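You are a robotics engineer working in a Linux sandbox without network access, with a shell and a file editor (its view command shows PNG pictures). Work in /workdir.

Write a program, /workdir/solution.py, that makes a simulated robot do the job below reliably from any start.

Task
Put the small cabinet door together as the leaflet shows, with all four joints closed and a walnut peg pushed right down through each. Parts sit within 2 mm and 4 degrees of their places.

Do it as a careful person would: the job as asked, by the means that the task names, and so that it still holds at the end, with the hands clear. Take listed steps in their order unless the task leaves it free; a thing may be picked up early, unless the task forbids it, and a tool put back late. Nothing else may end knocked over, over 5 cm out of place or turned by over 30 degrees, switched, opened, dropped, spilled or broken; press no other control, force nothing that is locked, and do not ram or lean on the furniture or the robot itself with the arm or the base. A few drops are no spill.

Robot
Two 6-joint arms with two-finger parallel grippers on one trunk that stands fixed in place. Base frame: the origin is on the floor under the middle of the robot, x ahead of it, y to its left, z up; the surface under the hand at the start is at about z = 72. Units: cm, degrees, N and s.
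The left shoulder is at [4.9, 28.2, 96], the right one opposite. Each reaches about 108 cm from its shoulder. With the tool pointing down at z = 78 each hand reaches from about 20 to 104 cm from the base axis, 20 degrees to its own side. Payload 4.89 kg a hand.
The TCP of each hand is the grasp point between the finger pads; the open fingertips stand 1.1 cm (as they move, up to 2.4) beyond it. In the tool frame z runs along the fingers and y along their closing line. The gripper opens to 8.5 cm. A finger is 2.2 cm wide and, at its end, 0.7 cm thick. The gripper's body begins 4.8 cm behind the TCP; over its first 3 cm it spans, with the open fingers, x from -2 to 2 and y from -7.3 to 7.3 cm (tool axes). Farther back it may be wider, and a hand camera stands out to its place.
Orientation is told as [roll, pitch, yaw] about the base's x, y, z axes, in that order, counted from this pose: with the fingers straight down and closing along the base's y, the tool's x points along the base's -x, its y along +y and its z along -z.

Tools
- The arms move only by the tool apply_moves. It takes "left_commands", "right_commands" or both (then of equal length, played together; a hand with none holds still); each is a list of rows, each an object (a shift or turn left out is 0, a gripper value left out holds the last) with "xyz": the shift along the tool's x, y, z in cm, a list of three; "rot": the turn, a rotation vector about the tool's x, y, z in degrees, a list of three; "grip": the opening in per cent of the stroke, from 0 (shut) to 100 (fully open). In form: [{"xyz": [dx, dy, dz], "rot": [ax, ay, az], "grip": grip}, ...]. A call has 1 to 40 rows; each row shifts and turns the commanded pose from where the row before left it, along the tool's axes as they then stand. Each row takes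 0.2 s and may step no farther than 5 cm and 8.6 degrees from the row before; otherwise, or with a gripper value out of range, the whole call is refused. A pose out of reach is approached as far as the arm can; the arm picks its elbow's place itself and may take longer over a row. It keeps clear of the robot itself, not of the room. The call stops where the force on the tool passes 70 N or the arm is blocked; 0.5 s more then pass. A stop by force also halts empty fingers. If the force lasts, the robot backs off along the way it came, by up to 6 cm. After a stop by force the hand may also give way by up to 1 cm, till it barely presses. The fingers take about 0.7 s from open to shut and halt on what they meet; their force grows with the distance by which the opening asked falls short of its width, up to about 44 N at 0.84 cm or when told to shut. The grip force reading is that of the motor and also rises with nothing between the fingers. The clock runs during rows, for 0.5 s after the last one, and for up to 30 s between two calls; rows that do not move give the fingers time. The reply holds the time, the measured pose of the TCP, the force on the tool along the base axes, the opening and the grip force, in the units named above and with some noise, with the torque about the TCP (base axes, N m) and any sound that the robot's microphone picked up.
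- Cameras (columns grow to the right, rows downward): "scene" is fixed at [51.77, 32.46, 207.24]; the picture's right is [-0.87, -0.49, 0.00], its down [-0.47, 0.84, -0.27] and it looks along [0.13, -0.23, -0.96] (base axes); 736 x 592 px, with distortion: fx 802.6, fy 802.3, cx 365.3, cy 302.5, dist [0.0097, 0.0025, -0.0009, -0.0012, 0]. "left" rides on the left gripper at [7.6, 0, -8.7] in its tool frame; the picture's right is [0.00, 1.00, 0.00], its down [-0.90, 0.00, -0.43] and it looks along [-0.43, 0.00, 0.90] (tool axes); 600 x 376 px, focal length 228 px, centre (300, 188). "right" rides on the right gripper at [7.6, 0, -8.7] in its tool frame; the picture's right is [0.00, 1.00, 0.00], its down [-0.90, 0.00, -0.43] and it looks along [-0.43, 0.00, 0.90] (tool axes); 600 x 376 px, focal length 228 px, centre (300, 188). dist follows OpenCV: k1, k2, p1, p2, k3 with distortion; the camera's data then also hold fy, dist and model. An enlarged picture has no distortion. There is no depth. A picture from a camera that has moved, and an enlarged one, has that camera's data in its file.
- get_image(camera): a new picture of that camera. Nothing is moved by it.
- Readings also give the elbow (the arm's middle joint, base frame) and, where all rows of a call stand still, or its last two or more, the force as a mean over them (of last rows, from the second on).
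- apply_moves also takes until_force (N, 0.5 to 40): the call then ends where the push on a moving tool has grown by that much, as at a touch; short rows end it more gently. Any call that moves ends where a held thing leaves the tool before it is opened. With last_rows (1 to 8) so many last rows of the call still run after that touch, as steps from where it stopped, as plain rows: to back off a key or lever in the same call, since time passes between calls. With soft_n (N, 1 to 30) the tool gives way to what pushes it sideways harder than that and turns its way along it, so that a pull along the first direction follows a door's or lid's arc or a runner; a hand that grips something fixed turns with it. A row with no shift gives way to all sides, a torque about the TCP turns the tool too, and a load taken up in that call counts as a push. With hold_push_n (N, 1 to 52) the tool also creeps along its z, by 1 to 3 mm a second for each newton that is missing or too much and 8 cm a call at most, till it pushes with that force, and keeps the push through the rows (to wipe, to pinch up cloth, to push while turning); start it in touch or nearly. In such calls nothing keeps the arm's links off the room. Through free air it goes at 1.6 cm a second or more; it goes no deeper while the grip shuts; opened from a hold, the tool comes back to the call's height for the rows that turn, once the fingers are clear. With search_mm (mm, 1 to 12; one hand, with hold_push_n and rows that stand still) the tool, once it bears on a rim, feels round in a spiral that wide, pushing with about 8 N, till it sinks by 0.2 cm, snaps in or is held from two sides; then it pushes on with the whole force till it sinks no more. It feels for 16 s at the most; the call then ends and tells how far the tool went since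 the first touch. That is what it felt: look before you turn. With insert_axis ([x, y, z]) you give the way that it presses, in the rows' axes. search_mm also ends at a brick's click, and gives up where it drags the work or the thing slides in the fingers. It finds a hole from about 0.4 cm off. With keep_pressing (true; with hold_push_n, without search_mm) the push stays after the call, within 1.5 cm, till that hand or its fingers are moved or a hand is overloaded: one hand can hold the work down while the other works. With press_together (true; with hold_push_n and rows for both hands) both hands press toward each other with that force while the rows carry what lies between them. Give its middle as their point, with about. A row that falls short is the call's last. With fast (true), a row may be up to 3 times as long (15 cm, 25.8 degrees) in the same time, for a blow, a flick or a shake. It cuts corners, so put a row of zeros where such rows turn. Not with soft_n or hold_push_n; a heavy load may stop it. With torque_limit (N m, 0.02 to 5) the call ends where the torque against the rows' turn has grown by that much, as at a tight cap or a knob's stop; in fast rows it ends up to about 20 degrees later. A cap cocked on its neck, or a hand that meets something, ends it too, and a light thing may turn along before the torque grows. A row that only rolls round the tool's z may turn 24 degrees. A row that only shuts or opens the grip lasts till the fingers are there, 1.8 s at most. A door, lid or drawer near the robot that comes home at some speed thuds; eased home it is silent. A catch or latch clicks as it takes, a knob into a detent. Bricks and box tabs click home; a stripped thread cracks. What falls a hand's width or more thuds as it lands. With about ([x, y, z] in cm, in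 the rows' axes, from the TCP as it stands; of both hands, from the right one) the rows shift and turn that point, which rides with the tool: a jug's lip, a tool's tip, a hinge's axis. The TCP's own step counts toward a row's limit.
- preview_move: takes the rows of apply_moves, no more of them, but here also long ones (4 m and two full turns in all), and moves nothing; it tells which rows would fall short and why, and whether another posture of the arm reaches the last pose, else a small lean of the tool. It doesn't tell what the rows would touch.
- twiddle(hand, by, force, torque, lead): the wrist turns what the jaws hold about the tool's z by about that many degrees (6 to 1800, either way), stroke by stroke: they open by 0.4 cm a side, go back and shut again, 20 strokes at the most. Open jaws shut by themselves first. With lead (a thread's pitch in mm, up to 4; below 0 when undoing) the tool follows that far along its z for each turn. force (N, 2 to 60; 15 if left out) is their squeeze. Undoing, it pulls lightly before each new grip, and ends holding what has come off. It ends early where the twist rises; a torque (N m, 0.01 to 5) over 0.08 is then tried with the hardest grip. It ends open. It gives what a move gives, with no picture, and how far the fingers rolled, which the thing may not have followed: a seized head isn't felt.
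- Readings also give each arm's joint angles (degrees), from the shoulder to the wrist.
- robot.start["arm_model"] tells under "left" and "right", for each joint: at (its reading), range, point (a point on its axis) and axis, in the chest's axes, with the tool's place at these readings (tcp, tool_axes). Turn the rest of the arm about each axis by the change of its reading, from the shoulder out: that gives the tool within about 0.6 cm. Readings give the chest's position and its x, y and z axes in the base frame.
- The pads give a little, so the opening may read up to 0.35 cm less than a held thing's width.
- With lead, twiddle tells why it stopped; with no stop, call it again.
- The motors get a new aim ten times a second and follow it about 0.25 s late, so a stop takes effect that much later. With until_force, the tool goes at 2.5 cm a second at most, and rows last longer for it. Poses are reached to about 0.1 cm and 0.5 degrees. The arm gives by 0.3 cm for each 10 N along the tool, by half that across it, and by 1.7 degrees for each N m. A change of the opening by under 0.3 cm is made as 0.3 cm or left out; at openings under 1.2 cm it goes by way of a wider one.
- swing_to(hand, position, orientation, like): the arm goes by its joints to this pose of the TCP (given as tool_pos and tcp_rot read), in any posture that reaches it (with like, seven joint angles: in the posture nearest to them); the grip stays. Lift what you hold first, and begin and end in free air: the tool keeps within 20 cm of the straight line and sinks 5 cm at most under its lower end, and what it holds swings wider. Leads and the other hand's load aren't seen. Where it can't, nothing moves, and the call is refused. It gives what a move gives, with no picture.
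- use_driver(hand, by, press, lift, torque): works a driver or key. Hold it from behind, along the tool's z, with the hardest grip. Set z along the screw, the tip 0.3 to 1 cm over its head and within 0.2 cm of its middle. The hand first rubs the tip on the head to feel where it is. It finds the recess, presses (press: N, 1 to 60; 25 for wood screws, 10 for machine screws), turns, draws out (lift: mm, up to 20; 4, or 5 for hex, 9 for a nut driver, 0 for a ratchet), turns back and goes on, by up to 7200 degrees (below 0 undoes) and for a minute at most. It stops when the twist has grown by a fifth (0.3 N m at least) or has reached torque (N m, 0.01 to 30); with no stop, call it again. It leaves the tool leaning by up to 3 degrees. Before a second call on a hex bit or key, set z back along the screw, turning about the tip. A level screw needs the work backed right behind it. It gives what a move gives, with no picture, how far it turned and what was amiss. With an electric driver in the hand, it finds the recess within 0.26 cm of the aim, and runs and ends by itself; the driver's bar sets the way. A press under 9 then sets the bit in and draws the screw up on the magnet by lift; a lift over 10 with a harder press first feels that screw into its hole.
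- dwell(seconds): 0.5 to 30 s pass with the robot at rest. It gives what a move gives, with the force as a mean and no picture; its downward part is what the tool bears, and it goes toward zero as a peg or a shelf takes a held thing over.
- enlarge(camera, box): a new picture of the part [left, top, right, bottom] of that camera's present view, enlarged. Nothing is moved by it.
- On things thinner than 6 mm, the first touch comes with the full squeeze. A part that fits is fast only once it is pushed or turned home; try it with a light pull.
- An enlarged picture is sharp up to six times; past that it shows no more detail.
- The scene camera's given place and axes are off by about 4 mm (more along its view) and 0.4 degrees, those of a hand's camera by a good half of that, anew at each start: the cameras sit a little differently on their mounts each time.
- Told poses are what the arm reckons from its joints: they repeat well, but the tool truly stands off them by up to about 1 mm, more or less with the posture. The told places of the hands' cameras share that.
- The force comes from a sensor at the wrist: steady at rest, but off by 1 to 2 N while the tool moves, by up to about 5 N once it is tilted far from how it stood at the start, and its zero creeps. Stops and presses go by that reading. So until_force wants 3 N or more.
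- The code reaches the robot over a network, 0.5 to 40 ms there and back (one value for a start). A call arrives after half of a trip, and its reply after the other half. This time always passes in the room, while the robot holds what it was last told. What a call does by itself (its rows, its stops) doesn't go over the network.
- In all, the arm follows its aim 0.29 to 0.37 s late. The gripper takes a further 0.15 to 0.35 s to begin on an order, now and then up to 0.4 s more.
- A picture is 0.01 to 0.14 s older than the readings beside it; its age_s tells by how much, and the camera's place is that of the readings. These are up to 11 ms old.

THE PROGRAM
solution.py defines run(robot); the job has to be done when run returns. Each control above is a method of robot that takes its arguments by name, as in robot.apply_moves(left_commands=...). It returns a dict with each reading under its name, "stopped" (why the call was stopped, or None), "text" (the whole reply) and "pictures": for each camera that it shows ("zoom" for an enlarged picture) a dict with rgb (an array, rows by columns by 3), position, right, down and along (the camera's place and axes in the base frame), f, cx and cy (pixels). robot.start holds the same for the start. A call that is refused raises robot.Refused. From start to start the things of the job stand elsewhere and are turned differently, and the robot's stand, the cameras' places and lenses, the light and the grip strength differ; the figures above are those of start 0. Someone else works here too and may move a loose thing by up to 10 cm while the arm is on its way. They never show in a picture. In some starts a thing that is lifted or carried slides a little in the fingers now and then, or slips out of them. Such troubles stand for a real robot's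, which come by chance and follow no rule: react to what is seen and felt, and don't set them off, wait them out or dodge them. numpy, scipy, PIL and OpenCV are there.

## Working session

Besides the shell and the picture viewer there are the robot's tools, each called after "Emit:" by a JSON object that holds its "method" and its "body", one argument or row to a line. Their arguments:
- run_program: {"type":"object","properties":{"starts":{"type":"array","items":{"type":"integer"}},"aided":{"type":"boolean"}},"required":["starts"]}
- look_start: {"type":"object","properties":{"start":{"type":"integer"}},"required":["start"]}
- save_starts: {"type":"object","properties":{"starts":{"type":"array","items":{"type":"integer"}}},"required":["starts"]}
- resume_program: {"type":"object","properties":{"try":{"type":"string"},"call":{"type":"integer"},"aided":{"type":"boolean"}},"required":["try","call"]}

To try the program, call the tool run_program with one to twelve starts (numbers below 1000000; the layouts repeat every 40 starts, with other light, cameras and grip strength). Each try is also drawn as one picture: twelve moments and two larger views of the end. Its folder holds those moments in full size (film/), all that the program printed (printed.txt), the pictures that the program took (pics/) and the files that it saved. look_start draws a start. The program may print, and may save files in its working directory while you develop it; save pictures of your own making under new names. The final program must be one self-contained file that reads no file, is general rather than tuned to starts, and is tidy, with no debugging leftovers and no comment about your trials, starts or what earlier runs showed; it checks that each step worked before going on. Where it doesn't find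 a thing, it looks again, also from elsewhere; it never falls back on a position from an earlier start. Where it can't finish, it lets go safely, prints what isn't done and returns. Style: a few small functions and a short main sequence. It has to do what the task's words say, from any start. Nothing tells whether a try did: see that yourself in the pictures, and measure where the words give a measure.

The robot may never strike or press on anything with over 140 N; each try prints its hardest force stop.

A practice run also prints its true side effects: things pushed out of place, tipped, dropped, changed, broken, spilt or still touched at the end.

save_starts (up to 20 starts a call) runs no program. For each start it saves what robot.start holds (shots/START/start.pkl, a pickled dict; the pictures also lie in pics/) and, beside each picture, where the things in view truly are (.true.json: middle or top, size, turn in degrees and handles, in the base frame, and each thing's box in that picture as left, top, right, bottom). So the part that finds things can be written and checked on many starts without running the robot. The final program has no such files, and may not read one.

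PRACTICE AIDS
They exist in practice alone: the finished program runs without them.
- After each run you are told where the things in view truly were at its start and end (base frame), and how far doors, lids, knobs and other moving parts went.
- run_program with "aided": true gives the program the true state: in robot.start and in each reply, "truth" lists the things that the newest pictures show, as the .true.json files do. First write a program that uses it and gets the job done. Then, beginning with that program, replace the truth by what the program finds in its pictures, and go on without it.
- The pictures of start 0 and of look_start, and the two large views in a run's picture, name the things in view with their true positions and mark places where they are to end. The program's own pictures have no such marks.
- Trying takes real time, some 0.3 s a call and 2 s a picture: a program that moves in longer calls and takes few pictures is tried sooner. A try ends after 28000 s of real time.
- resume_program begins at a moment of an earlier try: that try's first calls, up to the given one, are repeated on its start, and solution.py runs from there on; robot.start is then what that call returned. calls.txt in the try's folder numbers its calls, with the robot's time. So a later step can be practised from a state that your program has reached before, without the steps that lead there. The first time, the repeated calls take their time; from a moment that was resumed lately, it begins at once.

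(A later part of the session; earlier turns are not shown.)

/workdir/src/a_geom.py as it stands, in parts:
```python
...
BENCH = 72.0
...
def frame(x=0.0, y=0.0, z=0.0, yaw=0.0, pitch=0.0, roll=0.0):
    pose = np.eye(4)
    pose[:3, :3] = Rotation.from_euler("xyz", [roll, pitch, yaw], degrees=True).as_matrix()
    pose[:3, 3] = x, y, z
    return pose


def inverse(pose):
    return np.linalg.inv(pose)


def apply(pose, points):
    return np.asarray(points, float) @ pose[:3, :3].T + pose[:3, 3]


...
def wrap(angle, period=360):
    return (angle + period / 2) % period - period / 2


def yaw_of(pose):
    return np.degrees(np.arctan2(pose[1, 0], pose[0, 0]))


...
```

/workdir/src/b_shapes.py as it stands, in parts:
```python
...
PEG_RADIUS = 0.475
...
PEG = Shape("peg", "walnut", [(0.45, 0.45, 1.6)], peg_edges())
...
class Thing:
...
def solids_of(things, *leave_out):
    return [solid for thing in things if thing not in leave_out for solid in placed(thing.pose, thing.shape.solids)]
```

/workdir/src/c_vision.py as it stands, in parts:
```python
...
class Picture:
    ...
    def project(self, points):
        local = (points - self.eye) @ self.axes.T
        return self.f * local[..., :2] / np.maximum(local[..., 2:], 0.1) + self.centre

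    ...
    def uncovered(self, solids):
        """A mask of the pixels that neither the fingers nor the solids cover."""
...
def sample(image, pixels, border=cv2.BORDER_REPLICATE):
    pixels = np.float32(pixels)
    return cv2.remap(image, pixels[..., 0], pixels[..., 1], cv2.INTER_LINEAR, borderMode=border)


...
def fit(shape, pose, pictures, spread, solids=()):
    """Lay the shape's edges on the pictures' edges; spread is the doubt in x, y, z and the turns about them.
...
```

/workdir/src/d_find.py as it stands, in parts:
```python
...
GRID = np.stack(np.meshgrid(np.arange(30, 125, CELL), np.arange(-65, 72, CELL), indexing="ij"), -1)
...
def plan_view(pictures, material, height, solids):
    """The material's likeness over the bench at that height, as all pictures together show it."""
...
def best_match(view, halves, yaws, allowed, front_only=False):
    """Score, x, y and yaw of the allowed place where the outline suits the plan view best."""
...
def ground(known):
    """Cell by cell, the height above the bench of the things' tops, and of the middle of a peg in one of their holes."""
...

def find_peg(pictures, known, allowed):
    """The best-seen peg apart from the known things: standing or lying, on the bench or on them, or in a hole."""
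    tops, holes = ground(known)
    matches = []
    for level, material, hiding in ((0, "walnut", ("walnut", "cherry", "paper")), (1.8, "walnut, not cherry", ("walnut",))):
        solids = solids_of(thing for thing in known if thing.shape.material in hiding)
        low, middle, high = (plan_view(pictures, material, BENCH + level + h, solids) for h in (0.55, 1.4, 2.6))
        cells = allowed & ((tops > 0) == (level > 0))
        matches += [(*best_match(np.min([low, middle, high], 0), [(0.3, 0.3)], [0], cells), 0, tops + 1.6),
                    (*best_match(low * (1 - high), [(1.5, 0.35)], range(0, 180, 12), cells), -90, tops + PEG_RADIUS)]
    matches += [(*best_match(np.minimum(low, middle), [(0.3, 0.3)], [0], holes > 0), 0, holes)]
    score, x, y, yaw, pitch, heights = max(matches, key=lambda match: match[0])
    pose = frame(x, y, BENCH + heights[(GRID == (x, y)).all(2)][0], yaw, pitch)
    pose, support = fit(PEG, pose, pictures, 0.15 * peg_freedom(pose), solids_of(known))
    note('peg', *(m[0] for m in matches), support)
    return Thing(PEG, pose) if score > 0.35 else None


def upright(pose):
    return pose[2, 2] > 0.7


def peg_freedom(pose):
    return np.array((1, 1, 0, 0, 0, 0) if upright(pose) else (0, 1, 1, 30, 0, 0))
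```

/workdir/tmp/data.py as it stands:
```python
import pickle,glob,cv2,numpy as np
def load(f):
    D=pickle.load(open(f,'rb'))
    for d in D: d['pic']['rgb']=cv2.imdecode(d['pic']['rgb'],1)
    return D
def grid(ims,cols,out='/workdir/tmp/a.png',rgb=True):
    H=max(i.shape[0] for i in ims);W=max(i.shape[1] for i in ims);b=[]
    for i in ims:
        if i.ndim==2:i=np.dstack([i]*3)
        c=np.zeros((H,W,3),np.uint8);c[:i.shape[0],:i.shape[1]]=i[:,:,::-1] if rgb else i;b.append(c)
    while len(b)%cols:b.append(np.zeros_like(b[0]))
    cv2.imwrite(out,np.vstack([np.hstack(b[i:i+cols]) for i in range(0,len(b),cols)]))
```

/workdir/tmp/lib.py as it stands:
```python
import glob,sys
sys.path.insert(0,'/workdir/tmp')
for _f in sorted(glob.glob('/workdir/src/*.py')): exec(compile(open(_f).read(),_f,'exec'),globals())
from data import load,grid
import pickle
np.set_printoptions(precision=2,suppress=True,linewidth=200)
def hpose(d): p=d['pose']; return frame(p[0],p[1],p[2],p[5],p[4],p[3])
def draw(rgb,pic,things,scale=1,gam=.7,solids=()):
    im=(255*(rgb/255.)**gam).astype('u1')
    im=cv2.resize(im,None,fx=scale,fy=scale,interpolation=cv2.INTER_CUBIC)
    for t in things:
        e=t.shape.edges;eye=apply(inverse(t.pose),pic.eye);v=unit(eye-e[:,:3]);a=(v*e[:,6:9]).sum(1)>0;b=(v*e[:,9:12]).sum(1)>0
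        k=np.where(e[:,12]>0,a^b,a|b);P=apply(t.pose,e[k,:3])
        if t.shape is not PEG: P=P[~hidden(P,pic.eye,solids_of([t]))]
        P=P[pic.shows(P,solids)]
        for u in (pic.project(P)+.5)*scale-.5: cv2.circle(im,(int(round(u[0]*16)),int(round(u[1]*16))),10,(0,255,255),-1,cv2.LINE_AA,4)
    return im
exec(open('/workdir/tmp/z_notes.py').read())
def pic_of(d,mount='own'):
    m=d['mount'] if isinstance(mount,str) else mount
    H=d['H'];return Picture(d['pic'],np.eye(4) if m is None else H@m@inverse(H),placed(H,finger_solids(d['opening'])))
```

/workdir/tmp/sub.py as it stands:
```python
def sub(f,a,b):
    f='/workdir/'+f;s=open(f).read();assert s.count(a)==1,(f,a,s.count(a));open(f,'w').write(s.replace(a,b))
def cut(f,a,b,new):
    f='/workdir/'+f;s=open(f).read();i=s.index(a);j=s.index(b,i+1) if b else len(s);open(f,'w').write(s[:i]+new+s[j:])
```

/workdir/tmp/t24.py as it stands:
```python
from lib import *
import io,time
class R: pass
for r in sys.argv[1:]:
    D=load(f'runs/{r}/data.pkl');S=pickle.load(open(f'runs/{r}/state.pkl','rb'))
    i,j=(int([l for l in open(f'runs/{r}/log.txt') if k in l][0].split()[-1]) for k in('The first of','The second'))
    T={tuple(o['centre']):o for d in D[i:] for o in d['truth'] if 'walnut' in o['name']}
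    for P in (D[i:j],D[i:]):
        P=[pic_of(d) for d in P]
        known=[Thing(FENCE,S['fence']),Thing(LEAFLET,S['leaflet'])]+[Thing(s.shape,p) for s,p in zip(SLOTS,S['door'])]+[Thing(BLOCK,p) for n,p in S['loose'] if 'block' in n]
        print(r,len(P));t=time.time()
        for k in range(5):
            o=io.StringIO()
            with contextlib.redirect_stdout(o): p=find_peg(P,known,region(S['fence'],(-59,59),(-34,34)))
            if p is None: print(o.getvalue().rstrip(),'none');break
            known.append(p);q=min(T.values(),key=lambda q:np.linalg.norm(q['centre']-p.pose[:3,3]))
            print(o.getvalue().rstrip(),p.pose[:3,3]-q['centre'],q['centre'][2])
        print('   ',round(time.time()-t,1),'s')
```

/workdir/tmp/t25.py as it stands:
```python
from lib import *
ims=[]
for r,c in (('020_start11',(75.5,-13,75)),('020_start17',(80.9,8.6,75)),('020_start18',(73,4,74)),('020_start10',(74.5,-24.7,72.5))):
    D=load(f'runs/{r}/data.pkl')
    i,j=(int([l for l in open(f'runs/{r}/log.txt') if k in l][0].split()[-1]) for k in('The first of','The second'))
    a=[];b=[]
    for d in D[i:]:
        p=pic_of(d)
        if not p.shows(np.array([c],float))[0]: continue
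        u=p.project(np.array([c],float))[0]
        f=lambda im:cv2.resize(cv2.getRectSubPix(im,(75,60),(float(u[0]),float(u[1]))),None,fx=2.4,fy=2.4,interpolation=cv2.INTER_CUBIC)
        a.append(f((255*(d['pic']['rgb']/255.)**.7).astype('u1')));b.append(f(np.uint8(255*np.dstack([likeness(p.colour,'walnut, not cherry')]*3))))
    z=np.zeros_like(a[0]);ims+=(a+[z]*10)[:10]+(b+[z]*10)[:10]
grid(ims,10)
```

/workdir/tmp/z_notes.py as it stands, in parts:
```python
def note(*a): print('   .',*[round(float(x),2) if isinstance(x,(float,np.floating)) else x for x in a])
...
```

```bash
cd /workdir; export OMP_NUM_THREADS=1; python3 tmp/t25.py; time python3 tmp/t24.py 020_start{10,11,14,17,18,20,22}
```

```text
020_start10 10
   . peg 0.43 0.81 0.36 0.79 0.02 0.86 [-0.14  0.14 -0.03] 72.5
   . peg 0.43 0.55 0.36 0.79 0.02 0.89 [-0.06  0.07 -0.02] 74.3
   . peg 0.43 0.55 0.16 0.24 0.02 0.86 [-0.1   0.05 -0.03] 72.5
   . peg 0.3 0.21 0.16 0.24 0.02 0.45 none
    5.4 s
020_start10 22
   . peg 0.31 0.69 0.27 0.64 0.01 0.88 [-0.12  0.05 -0.03] 72.5
   . peg 0.31 0.68 0.27 0.64 0.01 0.86 [-0.14  0.12 -0.03] 72.5
   . peg 0.31 0.2 0.27 0.64 0.01 0.89 [-0.08  0.03 -0.02] 74.3
   . peg 0.31 0.2 0.09 0.19 0.01 0.43 none
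    10.0 s
020_start11 10
   . peg 0.29 0.81 0.21 0.24 0.13 0.81 [ 0.27  0.05 -0.03] 72.5
   . peg 0.29 0.69 0.21 0.24 0.13 0.87 [-0.03 -0.17 -0.03] 72.5
   . peg 0.29 0.66 0.21 0.24 0.13 0.74 [ 0.13  0.09 -0.03] 72.5
   . peg 0.04 0.32 0.21 0.24 0.13 0.5 none
    4.6 s
020_start11 22
   . peg 0.32 0.8 0.19 0.19 0.06 0.77 [ 0.13  0.09 -0.03] 72.5
   . peg 0.32 0.76 0.19 0.19 0.06 0.77 [ 0.25  0.03 -0.03] 72.5
   . peg 0.32 0.65 0.19 0.19 0.06 0.83 [-0.03 -0.14 -0.03] 72.5
   . peg 0.02 0.19 0.19 0.19 0.06 0.64 none
    8.6 s
020_start14 10
   . peg 0.31 0.74 0.19 0.73 0.0 0.89 [-0.22  0.05 -0.03] 72.5
   . peg 0.28 0.73 0.19 0.73 0.0 0.79 [-0.21  0.05 -0.02] 74.3
   . peg 0.28 0.73 0.11 0.23 0.0 0.93 [-0.15  0.03 -0.03] 72.5
   . peg 0.28 0.72 0.11 0.23 0.0 0.89 [-0.08  0.09 -0.03] 72.5
   . peg 0.01 0.12 0.11 0.23 0.0 0.51 none
    5.8 s
020_start14 22
   . peg 0.3 0.81 0.27 0.64 0.0 0.88 [-0.23  0.05 -0.03] 72.5
   . peg 0.3 0.71 0.27 0.64 0.0 0.93 [-0.16  0.04 -0.03] 72.5
   . peg 0.3 0.67 0.27 0.64 0.0 0.91 [-0.07  0.08 -0.03] 72.5
   . peg 0.01 0.12 0.27 0.64 0.0 0.77 [-0.2   0.05 -0.02] 74.3
   . peg 0.01 0.12 0.08 0.19 0.0 0.59 none
    11.3 s
020_start17 10
   . peg 0.29 0.73 0.28 0.3 0.02 0.89 [-0.04  0.1  -0.03] 72.5
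   . peg 0.29 0.7 0.28 0.3 0.02 0.86 [-0.06  0.11 -0.03] 72.5
   . peg 0.22 0.67 0.28 0.3 0.02 0.89 [-0.12  0.05 -0.03] 72.5
   . peg 0.01 0.06 0.28 0.3 0.02 0.41 none
    4.7 s
020_start17 22
   . peg 0.27 0.78 0.26 0.27 0.02 0.87 [-0.06  0.07 -0.03] 72.5
   . peg 0.27 0.75 0.26 0.27 0.02 0.87 [-0.06  0.09 -0.03] 72.5
   . peg 0.27 0.64 0.26 0.27 0.02 0.89 [-0.14  0.03 -0.03] 72.5
   . peg 0.01 0.05 0.26 0.27 0.02 0.38 none
    8.9 s
020_start18 10
   . peg 0.66 0.51 0.35 0.56 0.33 0.63 [-0.03 -0.13  0.  ] 73.6
   . peg 0.42 0.51 0.35 0.56 0.33 0.81 [ 0.02 -0.15 -0.02] 74.3
   . peg 0.42 0.51 0.35 0.39 0.33 0.8 [ 0.07 -0.08 -0.03] 72.5
   . peg 0.37 0.29 0.34 0.39 0.33 0.68 [ 0.11 -0.08 -0.02] 74.3
   . peg 0.15 0.18 0.15 0.24 0.01 0.53 none
    5.6 s
020_start18 22
   . peg 0.71 0.47 0.31 0.52 0.43 0.69 [ 0.01 -0.11  0.  ] 73.6
   . peg 0.48 0.47 0.31 0.52 0.43 0.75 [ 0.02 -0.13 -0.02] 74.3
   . peg 0.48 0.47 0.31 0.36 0.43 0.5 [-0.78  0.6   1.1 ] 72.5
   . peg 0.5 0.35 0.31 0.36 0.43 0.48 [-0.35 -1.06 -0.7 ] 74.3
   . peg 0.47 0.35 0.46 0.3 0.41 0.38 [0.07 0.01 1.1 ] 72.5
    10.8 s
020_start20 10
   . peg 0.37 0.7 0.36 0.59 0.01 0.93 [-0.04 -0.08 -0.03] 72.5
   . peg 0.35 0.61 0.36 0.59 0.01 0.94 [-0.02 -0.06 -0.03] 72.5
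   . peg 0.37 0.6 0.36 0.59 0.01 0.91 [-0.05 -0.14 -0.03] 72.5
   . peg 0.03 0.22 0.36 0.59 0.01 0.8 [ 0.04 -0.06 -0.02] 74.3
   . peg 0.03 0.22 0.1 0.22 0.01 0.81 none
    5.8 s
020_start20 22
   . peg 0.42 0.79 0.29 0.54 0.01 0.93 [-0.03 -0.09 -0.03] 72.5
   . peg 0.42 0.63 0.29 0.54 0.01 0.89 [-0.01 -0.1  -0.03] 72.5
   . peg 0.33 0.69 0.29 0.54 0.01 0.9 [ 0.01 -0.03 -0.03] 72.5
   . peg 0.01 0.09 0.29 0.54 0.01 0.76 [ 0.07 -0.04 -0.02] 74.3
   . peg 0.01 0.09 0.06 0.21 0.02 0.51 none
    11.0 s
020_start22 10
   . peg 0.76 0.68 0.25 0.45 0.04 0.83 [-0.03 -0.03  0.  ] 73.6
   . peg 0.45 0.68 0.25 0.45 0.04 0.92 [ 0.01 -0.03 -0.03] 72.5
   . peg 0.5 0.53 0.25 0.45 0.04 0.92 [-0.06 -0.08 -0.03] 72.5
   . peg 0.07 0.22 0.25 0.45 0.04 0.71 [-0.09 -0.11 -0.02] 74.3
   . peg 0.07 0.22 0.18 0.28 0.17 0.69 none
    6.1 s
020_start22 22
   . peg 0.79 0.65 0.29 0.4 0.03 0.82 [-0.03 -0.03  0.  ] 73.6
   . peg 0.34 0.65 0.29 0.4 0.03 0.89 [ 0.04 -0.   -0.03] 72.5
   . peg 0.41 0.56 0.29 0.4 0.03 0.89 [-0.   -0.04 -0.03] 72.5
   . peg 0.03 0.13 0.29 0.4 0.03 0.76 [-0.04 -0.08 -0.02] 74.3
   . peg 0.03 0.13 0.2 0.2 0.05 0.52 none
    11.4 s
real	1m55.902s
user	1m57.427s
sys	0m4.126s
```

View /workdir/tmp/a.png

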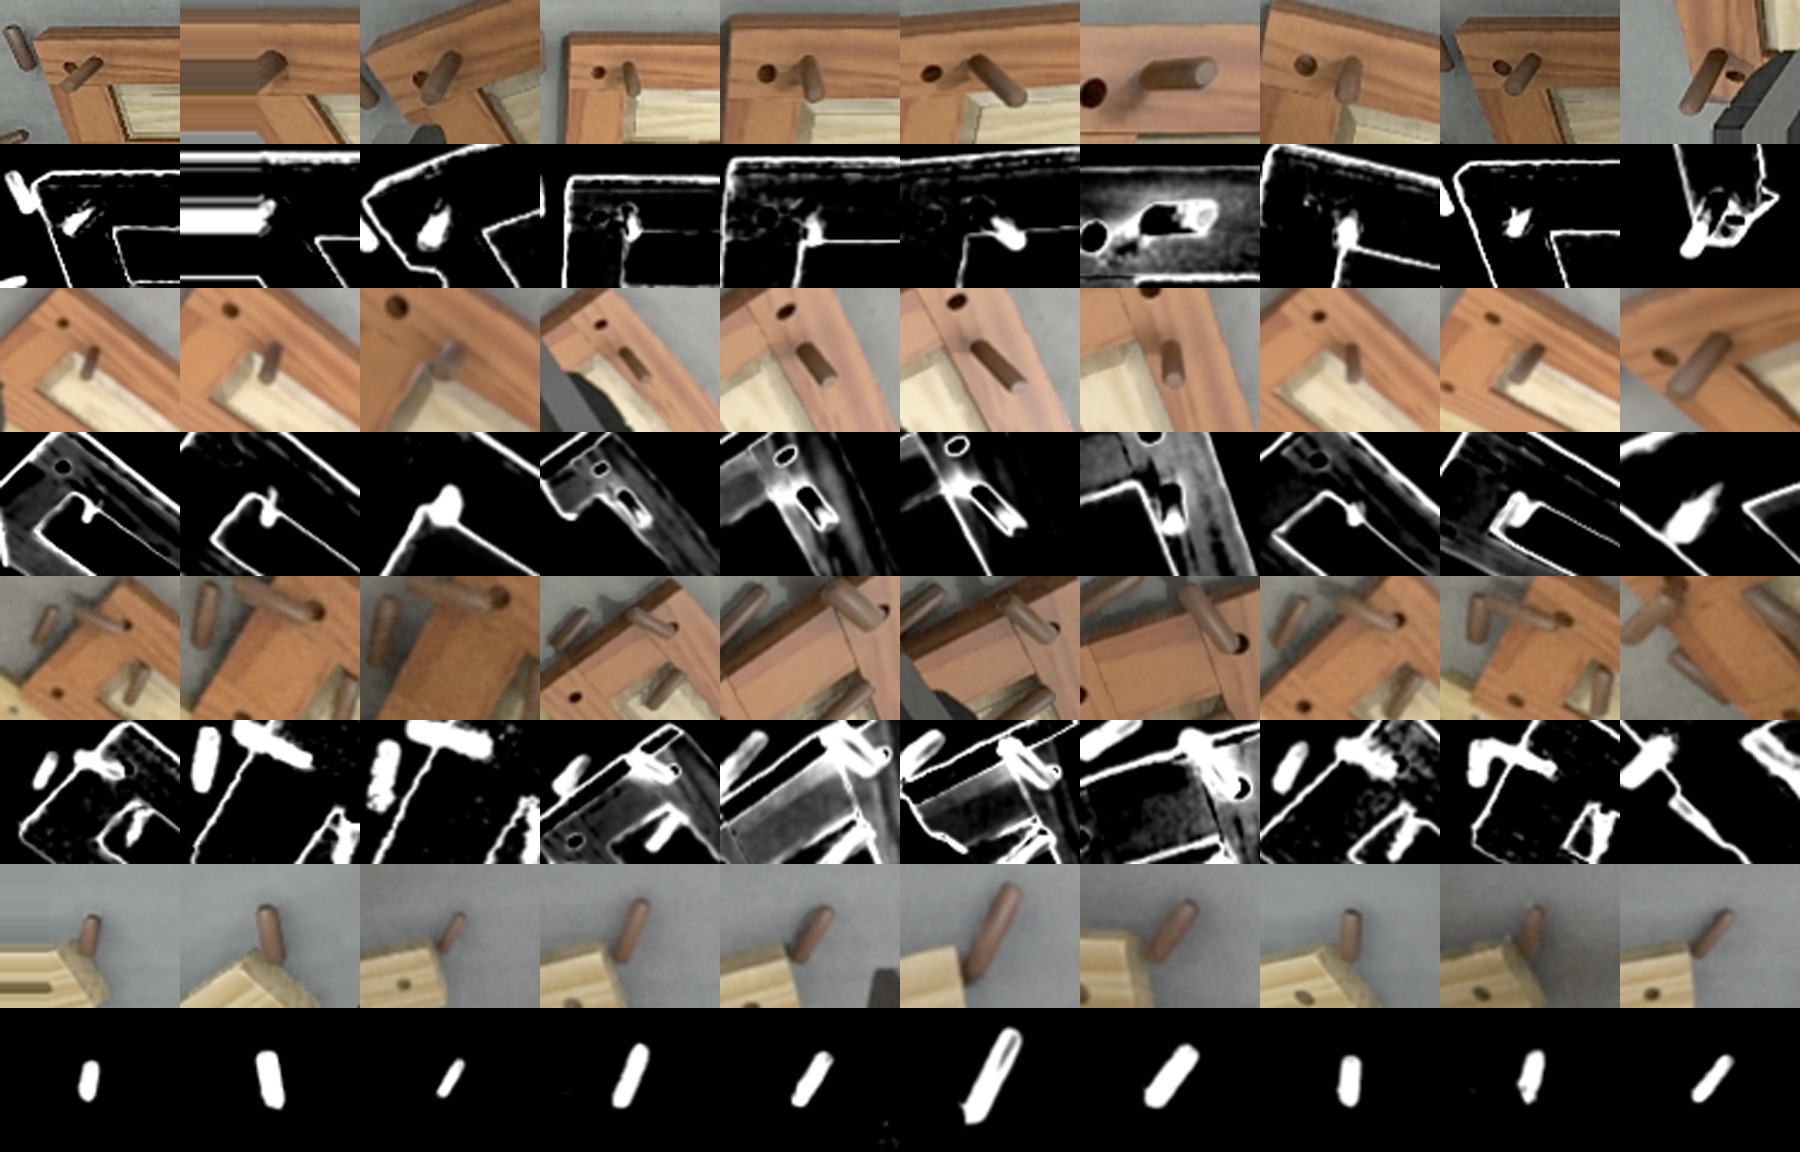

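```bash
cd /workdir; export OMP_NUM_THREADS=1; cat > tmp/e.py <<'EOF'
from sub import *
cut('src/d_find.py','def find_peg(','def upright(','''def find_peg(pictures, known, allowed):
    """The best-seen peg apart from the known things: standing or lying, on the bench or on them, or in a hole."""
    tops, holes = ground(known)
    matches = []
    for level, material, hiding in ((0, "walnut", ("walnut", "cherry", "paper")), (1.8, "walnut, not cherry", ("walnut",))):
        solids = solids_of(thing for thing in known if thing.shape.material in hiding)
        low, middle, high = (plan_view(pictures, material, BENCH + level + h, solids) for h in (0.55, 1.6, 2.7))
        cells = allowed & ((tops > 0) == (level > 0))
        matches += [(*best_match(np.minimum(middle if level else low, high), [(0.3, 0.3)], [0], cells), 0, tops + 1.6),
                    (*best_match(low * (1 - high), [(1.5, 0.35)], range(0, 180, 12), cells), -90, tops + PEG_RADIUS)]
    matches += [(*best_match(np.minimum(low, middle), [(0.3, 0.3)], [0], holes > 0), 0, holes)]
    found = []
    for score, x, y, yaw, pitch, heights in matches:
        pose = frame(x, y, BENCH + heights[(GRID == (x, y)).all(2)][0], yaw, pitch)
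        pose, support = fit(PEG, pose, pictures, 0.15 * peg_freedom(pose), solids_of(known))
        found.append((score * support ** 2, pose))
        note('peg', score, support)
    score, pose = max(found, key=lambda pair: pair[0])
    return Thing(PEG, pose) if score > 0.12 else None


''')
EOF
cd tmp; python3 e.py; cd ..; sed -i "s/o.getvalue().rstrip()/o.getvalue().replace('   . peg','|').replace('\\\\n',' ')/g" tmp/t24.py; (python3 tmp/t24.py 020_start{10,11,14,17} > tmp/o1.txt &  python3 tmp/t24.py 020_start{18,20,22} > tmp/o2.txt; wait); cat tmp/o1.txt tmp/o2.txt; grep -a walnut runs/020_start10/*.txt | tail; ls runs/020_start10
```

```text
020_start10 10
| 0.42 0.45 | 0.82 0.86 | 0.35 0.36 | 0.81 0.89 | 0.01 0.45  [-0.06  0.07 -0.02] 74.3
| 0.42 0.45 | 0.82 0.86 | 0.21 0.38 | 0.24 0.54 | 0.01 0.45  [-0.14  0.14 -0.03] 72.5
| 0.42 0.45 | 0.56 0.86 | 0.21 0.38 | 0.24 0.54 | 0.01 0.45  [-0.1   0.05 -0.03] 72.5
| 0.27 0.48 | 0.22 0.28 | 0.21 0.38 | 0.24 0.54 | 0.01 0.45  none
    7.0 s
020_start10 22
| 0.27 0.43 | 0.7 0.86 | 0.19 0.4 | 0.66 0.89 | 0.01 0.42  [-0.14  0.12 -0.03] 72.5
| 0.27 0.43 | 0.69 0.88 | 0.19 0.4 | 0.66 0.89 | 0.01 0.42  [-0.12  0.05 -0.03] 72.5
| 0.27 0.43 | 0.21 0.27 | 0.19 0.4 | 0.66 0.89 | 0.01 0.42  [-0.08  0.03 -0.02] 74.3
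| 0.27 0.43 | 0.21 0.27 | 0.07 0.3 | 0.2 0.46 | 0.01 0.42  none
    13.0 s
020_start11 10
| 0.29 0.45 | 0.82 0.81 | 0.45 0.71 | 0.24 0.43 | 0.13 0.6  [ 0.27  0.05 -0.03] 72.5
| 0.29 0.45 | 0.7 0.87 | 0.45 0.71 | 0.24 0.43 | 0.13 0.6  [-0.03 -0.17 -0.03] 72.5
| 0.29 0.45 | 0.68 0.74 | 0.45 0.71 | 0.24 0.43 | 0.13 0.6  [ 0.13  0.09 -0.03] 72.5
| 0.04 0.21 | 0.32 0.5 | 0.45 0.71 | 0.24 0.43 | 0.13 0.6  [0.09 0.01 0.  ] 75.4
| 0.04 0.21 | 0.32 0.5 | 0.16 0.37 | 0.24 0.43 | 0.01 0.44  none
    8.6 s
020_start11 22
| 0.3 0.38 | 0.81 0.77 | 0.53 0.71 | 0.19 0.41 | 0.04 0.57  [ 0.13  0.09 -0.03] 72.5
| 0.3 0.38 | 0.77 0.77 | 0.53 0.71 | 0.19 0.41 | 0.04 0.57  [ 0.25  0.03 -0.03] 72.5
| 0.3 0.38 | 0.67 0.83 | 0.53 0.71 | 0.19 0.41 | 0.04 0.57  [-0.03 -0.14 -0.03] 72.5
| 0.02 0.29 | 0.19 0.64 | 0.53 0.71 | 0.19 0.41 | 0.04 0.57  [0.09 0.02 0.  ] 75.4
| 0.02 0.29 | 0.19 0.64 | 0.11 0.34 | 0.19 0.41 | 0.0 0.34  none
    14.4 s
020_start14 10
| 0.29 0.35 | 0.76 0.89 | 0.26 0.4 | 0.75 0.79 | 0.01 0.41  [-0.22  0.05 -0.03] 72.5
| 0.27 0.25 | 0.74 0.89 | 0.26 0.4 | 0.75 0.79 | 0.01 0.41  [-0.08  0.09 -0.03] 72.5
| 0.27 0.28 | 0.73 0.93 | 0.26 0.4 | 0.75 0.79 | 0.01 0.41  [-0.15  0.03 -0.03] 72.5
| 0.02 0.42 | 0.12 0.91 | 0.26 0.4 | 0.75 0.79 | 0.01 0.41  [-0.21  0.05 -0.02] 74.3
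| 0.02 0.42 | 0.12 0.91 | 0.12 0.26 | 0.23 0.51 | 0.01 0.41  none
    8.2 s
020_start14 22
| 0.3 0.44 | 0.82 0.88 | 0.21 0.4 | 0.66 0.77 | 0.0 0.36  [-0.23  0.05 -0.03] 72.5
| 0.3 0.44 | 0.73 0.93 | 0.21 0.4 | 0.66 0.77 | 0.0 0.36  [-0.16  0.04 -0.03] 72.5
| 0.3 0.44 | 0.69 0.91 | 0.21 0.4 | 0.66 0.77 | 0.0 0.43  [-0.07  0.08 -0.03] 72.5
| 0.01 0.2 | 0.12 0.86 | 0.21 0.4 | 0.66 0.77 | 0.0 0.43  [-0.2   0.05 -0.02] 74.3
| 0.01 0.2 | 0.12 0.86 | 0.1 0.41 | 0.19 0.59 | 0.0 0.43  none
    15.8 s
020_start17 10
| 0.28 0.29 | 0.73 0.89 | 0.51 0.84 | 0.3 0.41 | 0.04 0.33  [-0.04  0.1  -0.03] 72.5
| 0.28 0.29 | 0.71 0.86 | 0.51 0.84 | 0.3 0.41 | 0.04 0.33  [-0.06  0.11 -0.03] 72.5
| 0.22 0.36 | 0.67 0.89 | 0.51 0.84 | 0.3 0.41 | 0.04 0.33  [-0.12  0.05 -0.03] 72.5
| 0.01 0.28 | 0.06 0.42 | 0.51 0.84 | 0.3 0.41 | 0.04 0.33  [-0.07  0.07  0.  ] 75.4
| 0.01 0.28 | 0.06 0.42 | 0.21 0.21 | 0.26 0.36 | 0.04 0.33  none
    8.1 s
020_start17 22
| 0.26 0.41 | 0.79 0.87 | 0.62 0.8 | 0.27 0.38 | 0.05 0.32  [-0.06  0.07 -0.03] 72.5
| 0.26 0.41 | 0.76 0.87 | 0.62 0.8 | 0.27 0.38 | 0.05 0.32  [-0.05  0.08 -0.03] 72.5
| 0.26 0.41 | 0.66 0.89 | 0.62 0.8 | 0.27 0.38 | 0.05 0.32  [-0.14  0.03 -0.03] 72.5
| 0.01 0.29 | 0.05 0.43 | 0.62 0.8 | 0.27 0.38 | 0.05 0.32  [-0.11  0.06  0.  ] 75.4
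| 0.01 0.29 | 0.05 0.43 | 0.12 0.28 | 0.23 0.34 | 0.05 0.32  none
    14.3 s
020_start18 10
| 0.66 0.63 | 0.53 0.8 | 0.29 0.45 | 0.58 0.81 | 0.27 0.59  [ 0.02 -0.15 -0.02] 74.3
| 0.66 0.63 | 0.53 0.8 | 0.29 0.45 | 0.4 0.68 | 0.27 0.59  [ 0.07 -0.08 -0.03] 72.5
| 0.66 0.63 | 0.29 0.52 | 0.28 0.45 | 0.4 0.68 | 0.27 0.59  [-0.03 -0.13  0.  ] 73.6
| 0.36 0.5 | 0.29 0.52 | 0.28 0.45 | 0.4 0.68 | 0.27 0.59  [ 0.11 -0.08 -0.02] 74.3
| 0.16 0.48 | 0.19 0.42 | 0.16 0.39 | 0.25 0.53 | 0.01 0.28  none
    8.7 s
020_start18 22
| 0.7 0.69 | 0.48 0.8 | 0.28 0.44 | 0.52 0.75 | 0.37 0.5  [ 0.01 -0.11  0.  ] 73.6
| 0.47 0.5 | 0.48 0.8 | 0.28 0.44 | 0.52 0.75 | 0.37 0.5  [ 0.07 -0.07 -0.03] 72.5
| 0.48 0.48 | 0.19 0.49 | 0.3 0.44 | 0.52 0.75 | 0.37 0.5  [ 0.02 -0.13 -0.02] 74.3
| 0.48 0.48 | 0.19 0.49 | 0.3 0.44 | 0.39 0.67 | 0.37 0.5  [ 0.1  -0.08 -0.02] 74.3
| 0.04 0.46 | 0.17 0.54 | 0.17 0.43 | 0.22 0.48 | 0.03 0.36  none
    17.1 s
020_start20 10
| 0.37 0.44 | 0.7 0.93 | 0.36 0.47 | 0.6 0.8 | 0.01 0.44  [-0.04 -0.08 -0.03] 72.5
| 0.33 0.51 | 0.62 0.94 | 0.36 0.47 | 0.6 0.8 | 0.01 0.44  [-0.02 -0.06 -0.03] 72.5
| 0.35 0.51 | 0.61 0.91 | 0.36 0.47 | 0.6 0.8 | 0.01 0.44  [-0.05 -0.14 -0.03] 72.5
| 0.03 0.16 | 0.23 0.81 | 0.36 0.47 | 0.6 0.8 | 0.01 0.44  [ 0.04 -0.06 -0.02] 74.3
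| 0.03 0.16 | 0.23 0.81 | 0.09 0.3 | 0.22 0.48 | 0.01 0.44  [-2.6   7.17 -1.83] 74.3
    8.1 s
020_start20 22
| 0.39 0.53 | 0.79 0.93 | 0.29 0.49 | 0.55 0.8 | 0.01 0.39  [-0.03 -0.09 -0.03] 72.5
| 0.39 0.53 | 0.64 0.89 | 0.29 0.49 | 0.55 0.8 | 0.01 0.39  [-0.01 -0.1  -0.03] 72.5
| 0.3 0.52 | 0.7 0.9 | 0.29 0.49 | 0.55 0.8 | 0.01 0.39  [ 0.01 -0.03 -0.03] 72.5
| 0.02 0.27 | 0.09 0.8 | 0.29 0.49 | 0.55 0.8 | 0.01 0.39  [ 0.04 -0.04 -0.02] 74.3
| 0.02 0.27 | 0.09 0.8 | 0.05 0.38 | 0.21 0.51 | 0.01 0.4  none
    14.8 s
020_start22 10
| 0.76 0.83 | 0.7 0.92 | 0.24 0.42 | 0.45 0.71 | 0.05 0.48  [ 0.01 -0.03 -0.03] 72.5
| 0.76 0.83 | 0.55 0.92 | 0.24 0.42 | 0.45 0.71 | 0.05 0.48  [-0.03 -0.03  0.  ] 73.6
| 0.48 0.52 | 0.55 0.92 | 0.24 0.42 | 0.45 0.71 | 0.05 0.48  [-0.06 -0.08 -0.03] 72.5
| 0.09 0.36 | 0.22 0.71 | 0.24 0.42 | 0.45 0.71 | 0.05 0.48  [-0.09 -0.11 -0.02] 74.3
| 0.09 0.36 | 0.22 0.71 | 0.21 0.37 | 0.29 0.69 | 0.16 0.4  [ 2.12 -1.1  -0.02] 74.3
    7.5 s
020_start22 22
| 0.8 0.82 | 0.67 0.89 | 0.27 0.37 | 0.41 0.76 | 0.03 0.36  [ 0.04 -0.   -0.03] 72.5
| 0.8 0.82 | 0.57 0.89 | 0.27 0.37 | 0.41 0.76 | 0.03 0.43  [-0.03 -0.03  0.  ] 73.6
| 0.4 0.48 | 0.57 0.89 | 0.27 0.37 | 0.41 0.76 | 0.03 0.43  [-0.   -0.04 -0.03] 72.5
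| 0.03 0.35 | 0.13 0.76 | 0.27 0.37 | 0.41 0.76 | 0.03 0.43  [-0.04 -0.08 -0.02] 74.3
| 0.03 0.35 | 0.13 0.76 | 0.19 0.35 | 0.21 0.52 | 0.05 0.44  none
    15.9 s
calls.txt
data.pkl
film
film.png
log.txt
pics
printed.txt
solution.py
state.pkl
```

```bash
cd /workdir; export OMP_NUM_THREADS=1; sed -i 's/if score > 0.12 else None/if score > 0.16 else None/' src/d_find.py; cat > tmp/t26.py <<'EOF'
from lib import *
for r in sys.argv[1:]:
    D=load(f'runs/{r}/data.pkl');S=pickle.load(open(f'runs/{r}/state.pkl','rb'))
    i,j=(int([l for l in open(f'runs/{r}/log.txt') if k in l][0].split()[-1]) for k in('The first of','The second'))
    T={tuple(o['centre']):o for d in D[i:] for o in d['truth'] if 'walnut' in o['name']}
    print(r,[n for n,p in S['loose']],len(open(f'runs/{r}/calls.txt').readlines()))
    for c,o in T.items(): print('   ',np.array(c),apply(inverse(S['door'][0]),c),o['yaw'],round(wrap(o['yaw']-yaw_of(S['door'][0]),180)),o.get('size'))
EOF
python3 tmp/t26.py 020_start{10,11,14,17,18,20,22}; tail -3 runs/020_start10/calls.txt; grep -n -i -A12 "The first of" runs/020_start10/log.txt | head -40
```

```text
020_start10 ['peg block'] 353
    [69.9 -6.8 72.5] [  2.28 -13.61  -0.4 ] -114.0 -24 [1.0, 1.0, 3.2]
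    [ 74.5 -24.7  72.5] [20.16 -8.97 -0.4 ] -117.0 -27 [1.0, 1.0, 3.2]
    [52.5 -4.2 72.5] [ -0.28 -31.02  -0.4 ] -9.0 81 [1.0, 1.0, 3.2]
    [78.2 -9.2 74.3] [ 4.66 -5.3   1.4 ] 150.0 60 [1.0, 1.0, 3.2]
020_start11 ['peg block'] 364
    [ 75.5 -13.   75.4] [ 7.7  -8.26  2.5 ] 76.0 -14 [1.0, 1.0, 3.2]
    [70.6 -1.6 72.5] [ -3.71 -13.13  -0.4 ] 123.0 33 [1.0, 1.0, 3.2]
    [ 75.3 -18.9  72.5] [13.6  -8.48 -0.4 ] 94.0 4 [1.0, 1.0, 3.2]
    [ 82.7 -22.3  72.5] [17.02 -1.09 -0.4 ] -160.0 -70 [1.0, 1.0, 3.2]
020_start14 ['peg block'] 337
    [76.5  2.9 74.3] [ 2.08 -6.96  1.4 ] -95.0 -5 [1.0, 1.0, 3.2]
    [ 82.9 -10.2  72.5] [15.19 -0.58 -0.4 ] 78.0 -12 [1.0, 1.0, 3.2]
    [ 78.4 -10.6  72.5] [15.58 -5.08 -0.4 ] -175.0 -85 [1.0, 1.0, 3.2]
    [68.3 10.4 72.5] [ -5.44 -15.15  -0.4 ] -62.0 28 [1.0, 1.0, 3.2]
020_start17 ['peg block'] 449
    [80.9  8.6 75.4] [ 6.78 -7.35  2.5 ] 112.0 67 [1.0, 1.0, 3.2]
    [84.3 22.8 72.5] [ -5.66 -14.99  -0.4 ] -160.0 -25 [1.0, 1.0, 3.2]
    [74.4  2.8 72.5] [15.48 -7.84 -0.4 ] 96.0 51 [1.0, 1.0, 3.2]
    [79.4 -3.8 72.5] [16.6   0.37 -0.4 ] -115.0 20 [1.0, 1.0, 3.2]
020_start18 ['peg block'] 405
    [75.8  6.9 74.3] [ 6.28 -4.91  1.4 ] 61.0 16 [1.0, 1.0, 3.2]
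    [71.   4.9 74.3] [11.09 -6.89  1.4 ] -27.0 -72 [1.0, 1.0, 3.2]
    [ 77.1 -12.9  73.6] [19.37 10.01  0.7 ] -172.0 -37 [1.0, 1.0, 3.2]
    [72.3  0.8 72.5] [13.07 -3.07 -0.4 ] 58.0 13 [1.0, 1.0, 3.2]
020_start20 ['peg block'] 338
    [ 77.  -11.4  72.5] [16.28 -1.65 -0.4 ] -25.0 65 [1.0, 1.0, 3.2]
    [64.  13.2 72.5] [ -8.32 -14.65  -0.4 ] -88.0 2 [1.0, 1.0, 3.2]
    [71.8 -1.9 74.3] [ 6.78 -6.85  1.4 ] -151.0 -61 [1.0, 1.0, 3.2]
    [ 76.4 -13.6  72.5] [18.48 -2.25 -0.4 ] -58.0 32 [1.0, 1.0, 3.2]
020_start22 ['peg block'] 368
    [80.8 -0.8 74.3] [ 8.15 -5.9   1.4 ] 109.0 64 [1.0, 1.0, 3.2]
    [ 78.3 -22.6  73.6] [25.37  7.71  0.7 ] 37.0 -8 [1.0, 1.0, 3.2]
    [75.5 -4.6 72.5] [14.58 -6.97 -0.4 ] -54.0 81 [1.0, 1.0, 3.2]
    [75.7 -7.3 72.5] [16.35 -4.93 -0.4 ] -22.0 -67 [1.0, 1.0, 3.2]
351 738.0 s enlarge
352 748.9 s apply_moves
353 753.3 s apply_moves
255:The first of the survey 59
256-The second 69
257-   . fence 0.84 0.67
258-   . leaflet 0.5 0.82
259-   . peg block 0.81 0.79
260-   . peg 0.67 0.01 0.68 0.86
261-   . peg 0.67 0.01 0.68 0.89
262-   . peg 0.67 0.01 0.33 0.45
263-   . peg 0.43 0.01 0.2 0.38
264-SURVEY fence [86.79 -4.96] -90.19 leaflet [-3.64 15.08  2.21]
265-      peg block [ 78.77 -33.62  72.9 ] 102 [-0.13  0.08  0.   -0.62]
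266-      peg [69.76 -6.68 72.47] 162 [-0.14  0.12 -0.03 -0.  ]
267-      peg [ 74.37 -24.64  72.47] 162 [-0.13  0.06 -0.03 -0.  ]
```

```bash
cd /workdir; export OMP_NUM_THREADS=1; cat > tmp/t27.py <<'EOF'
from lib import *
ims=[]
for r in sys.argv[1:]:
    D=load(f'runs/{r}/data.pkl');S=pickle.load(open(f'runs/{r}/state.pkl','rb'))
    i,j=(int([l for l in open(f'runs/{r}/log.txt') if k in l][0].split()[-1]) for k in('The first of','The second'))
    X,Y=np.meshgrid(np.arange(-70,70,.16),np.arange(25,-50,-.16))
    P=apply(S['fence'],np.dstack([X,Y,X*0-.6]))
    tot=0;W=1e-6
    for d in D[i:j]:
        p=pic_of(d);u=p.project(P);w=sample(p.uncovered([]),u,cv2.BORDER_CONSTANT)*p.f**2/((P-p.eye)**2).sum(2)
        tot=tot+w[...,None]*sample(np.float32(d['pic']['rgb']),u);W=W+w
    im=np.uint8(tot/W[...,None])
    for y in (-34,-36,-38): im[int((25-y)/.16),::4]=(255,0,0)
    ims.append(im)
grid(ims,2)
EOF
python3 tmp/t27.py 020_start{10,11,17,18}
```

```text
(no output)
```

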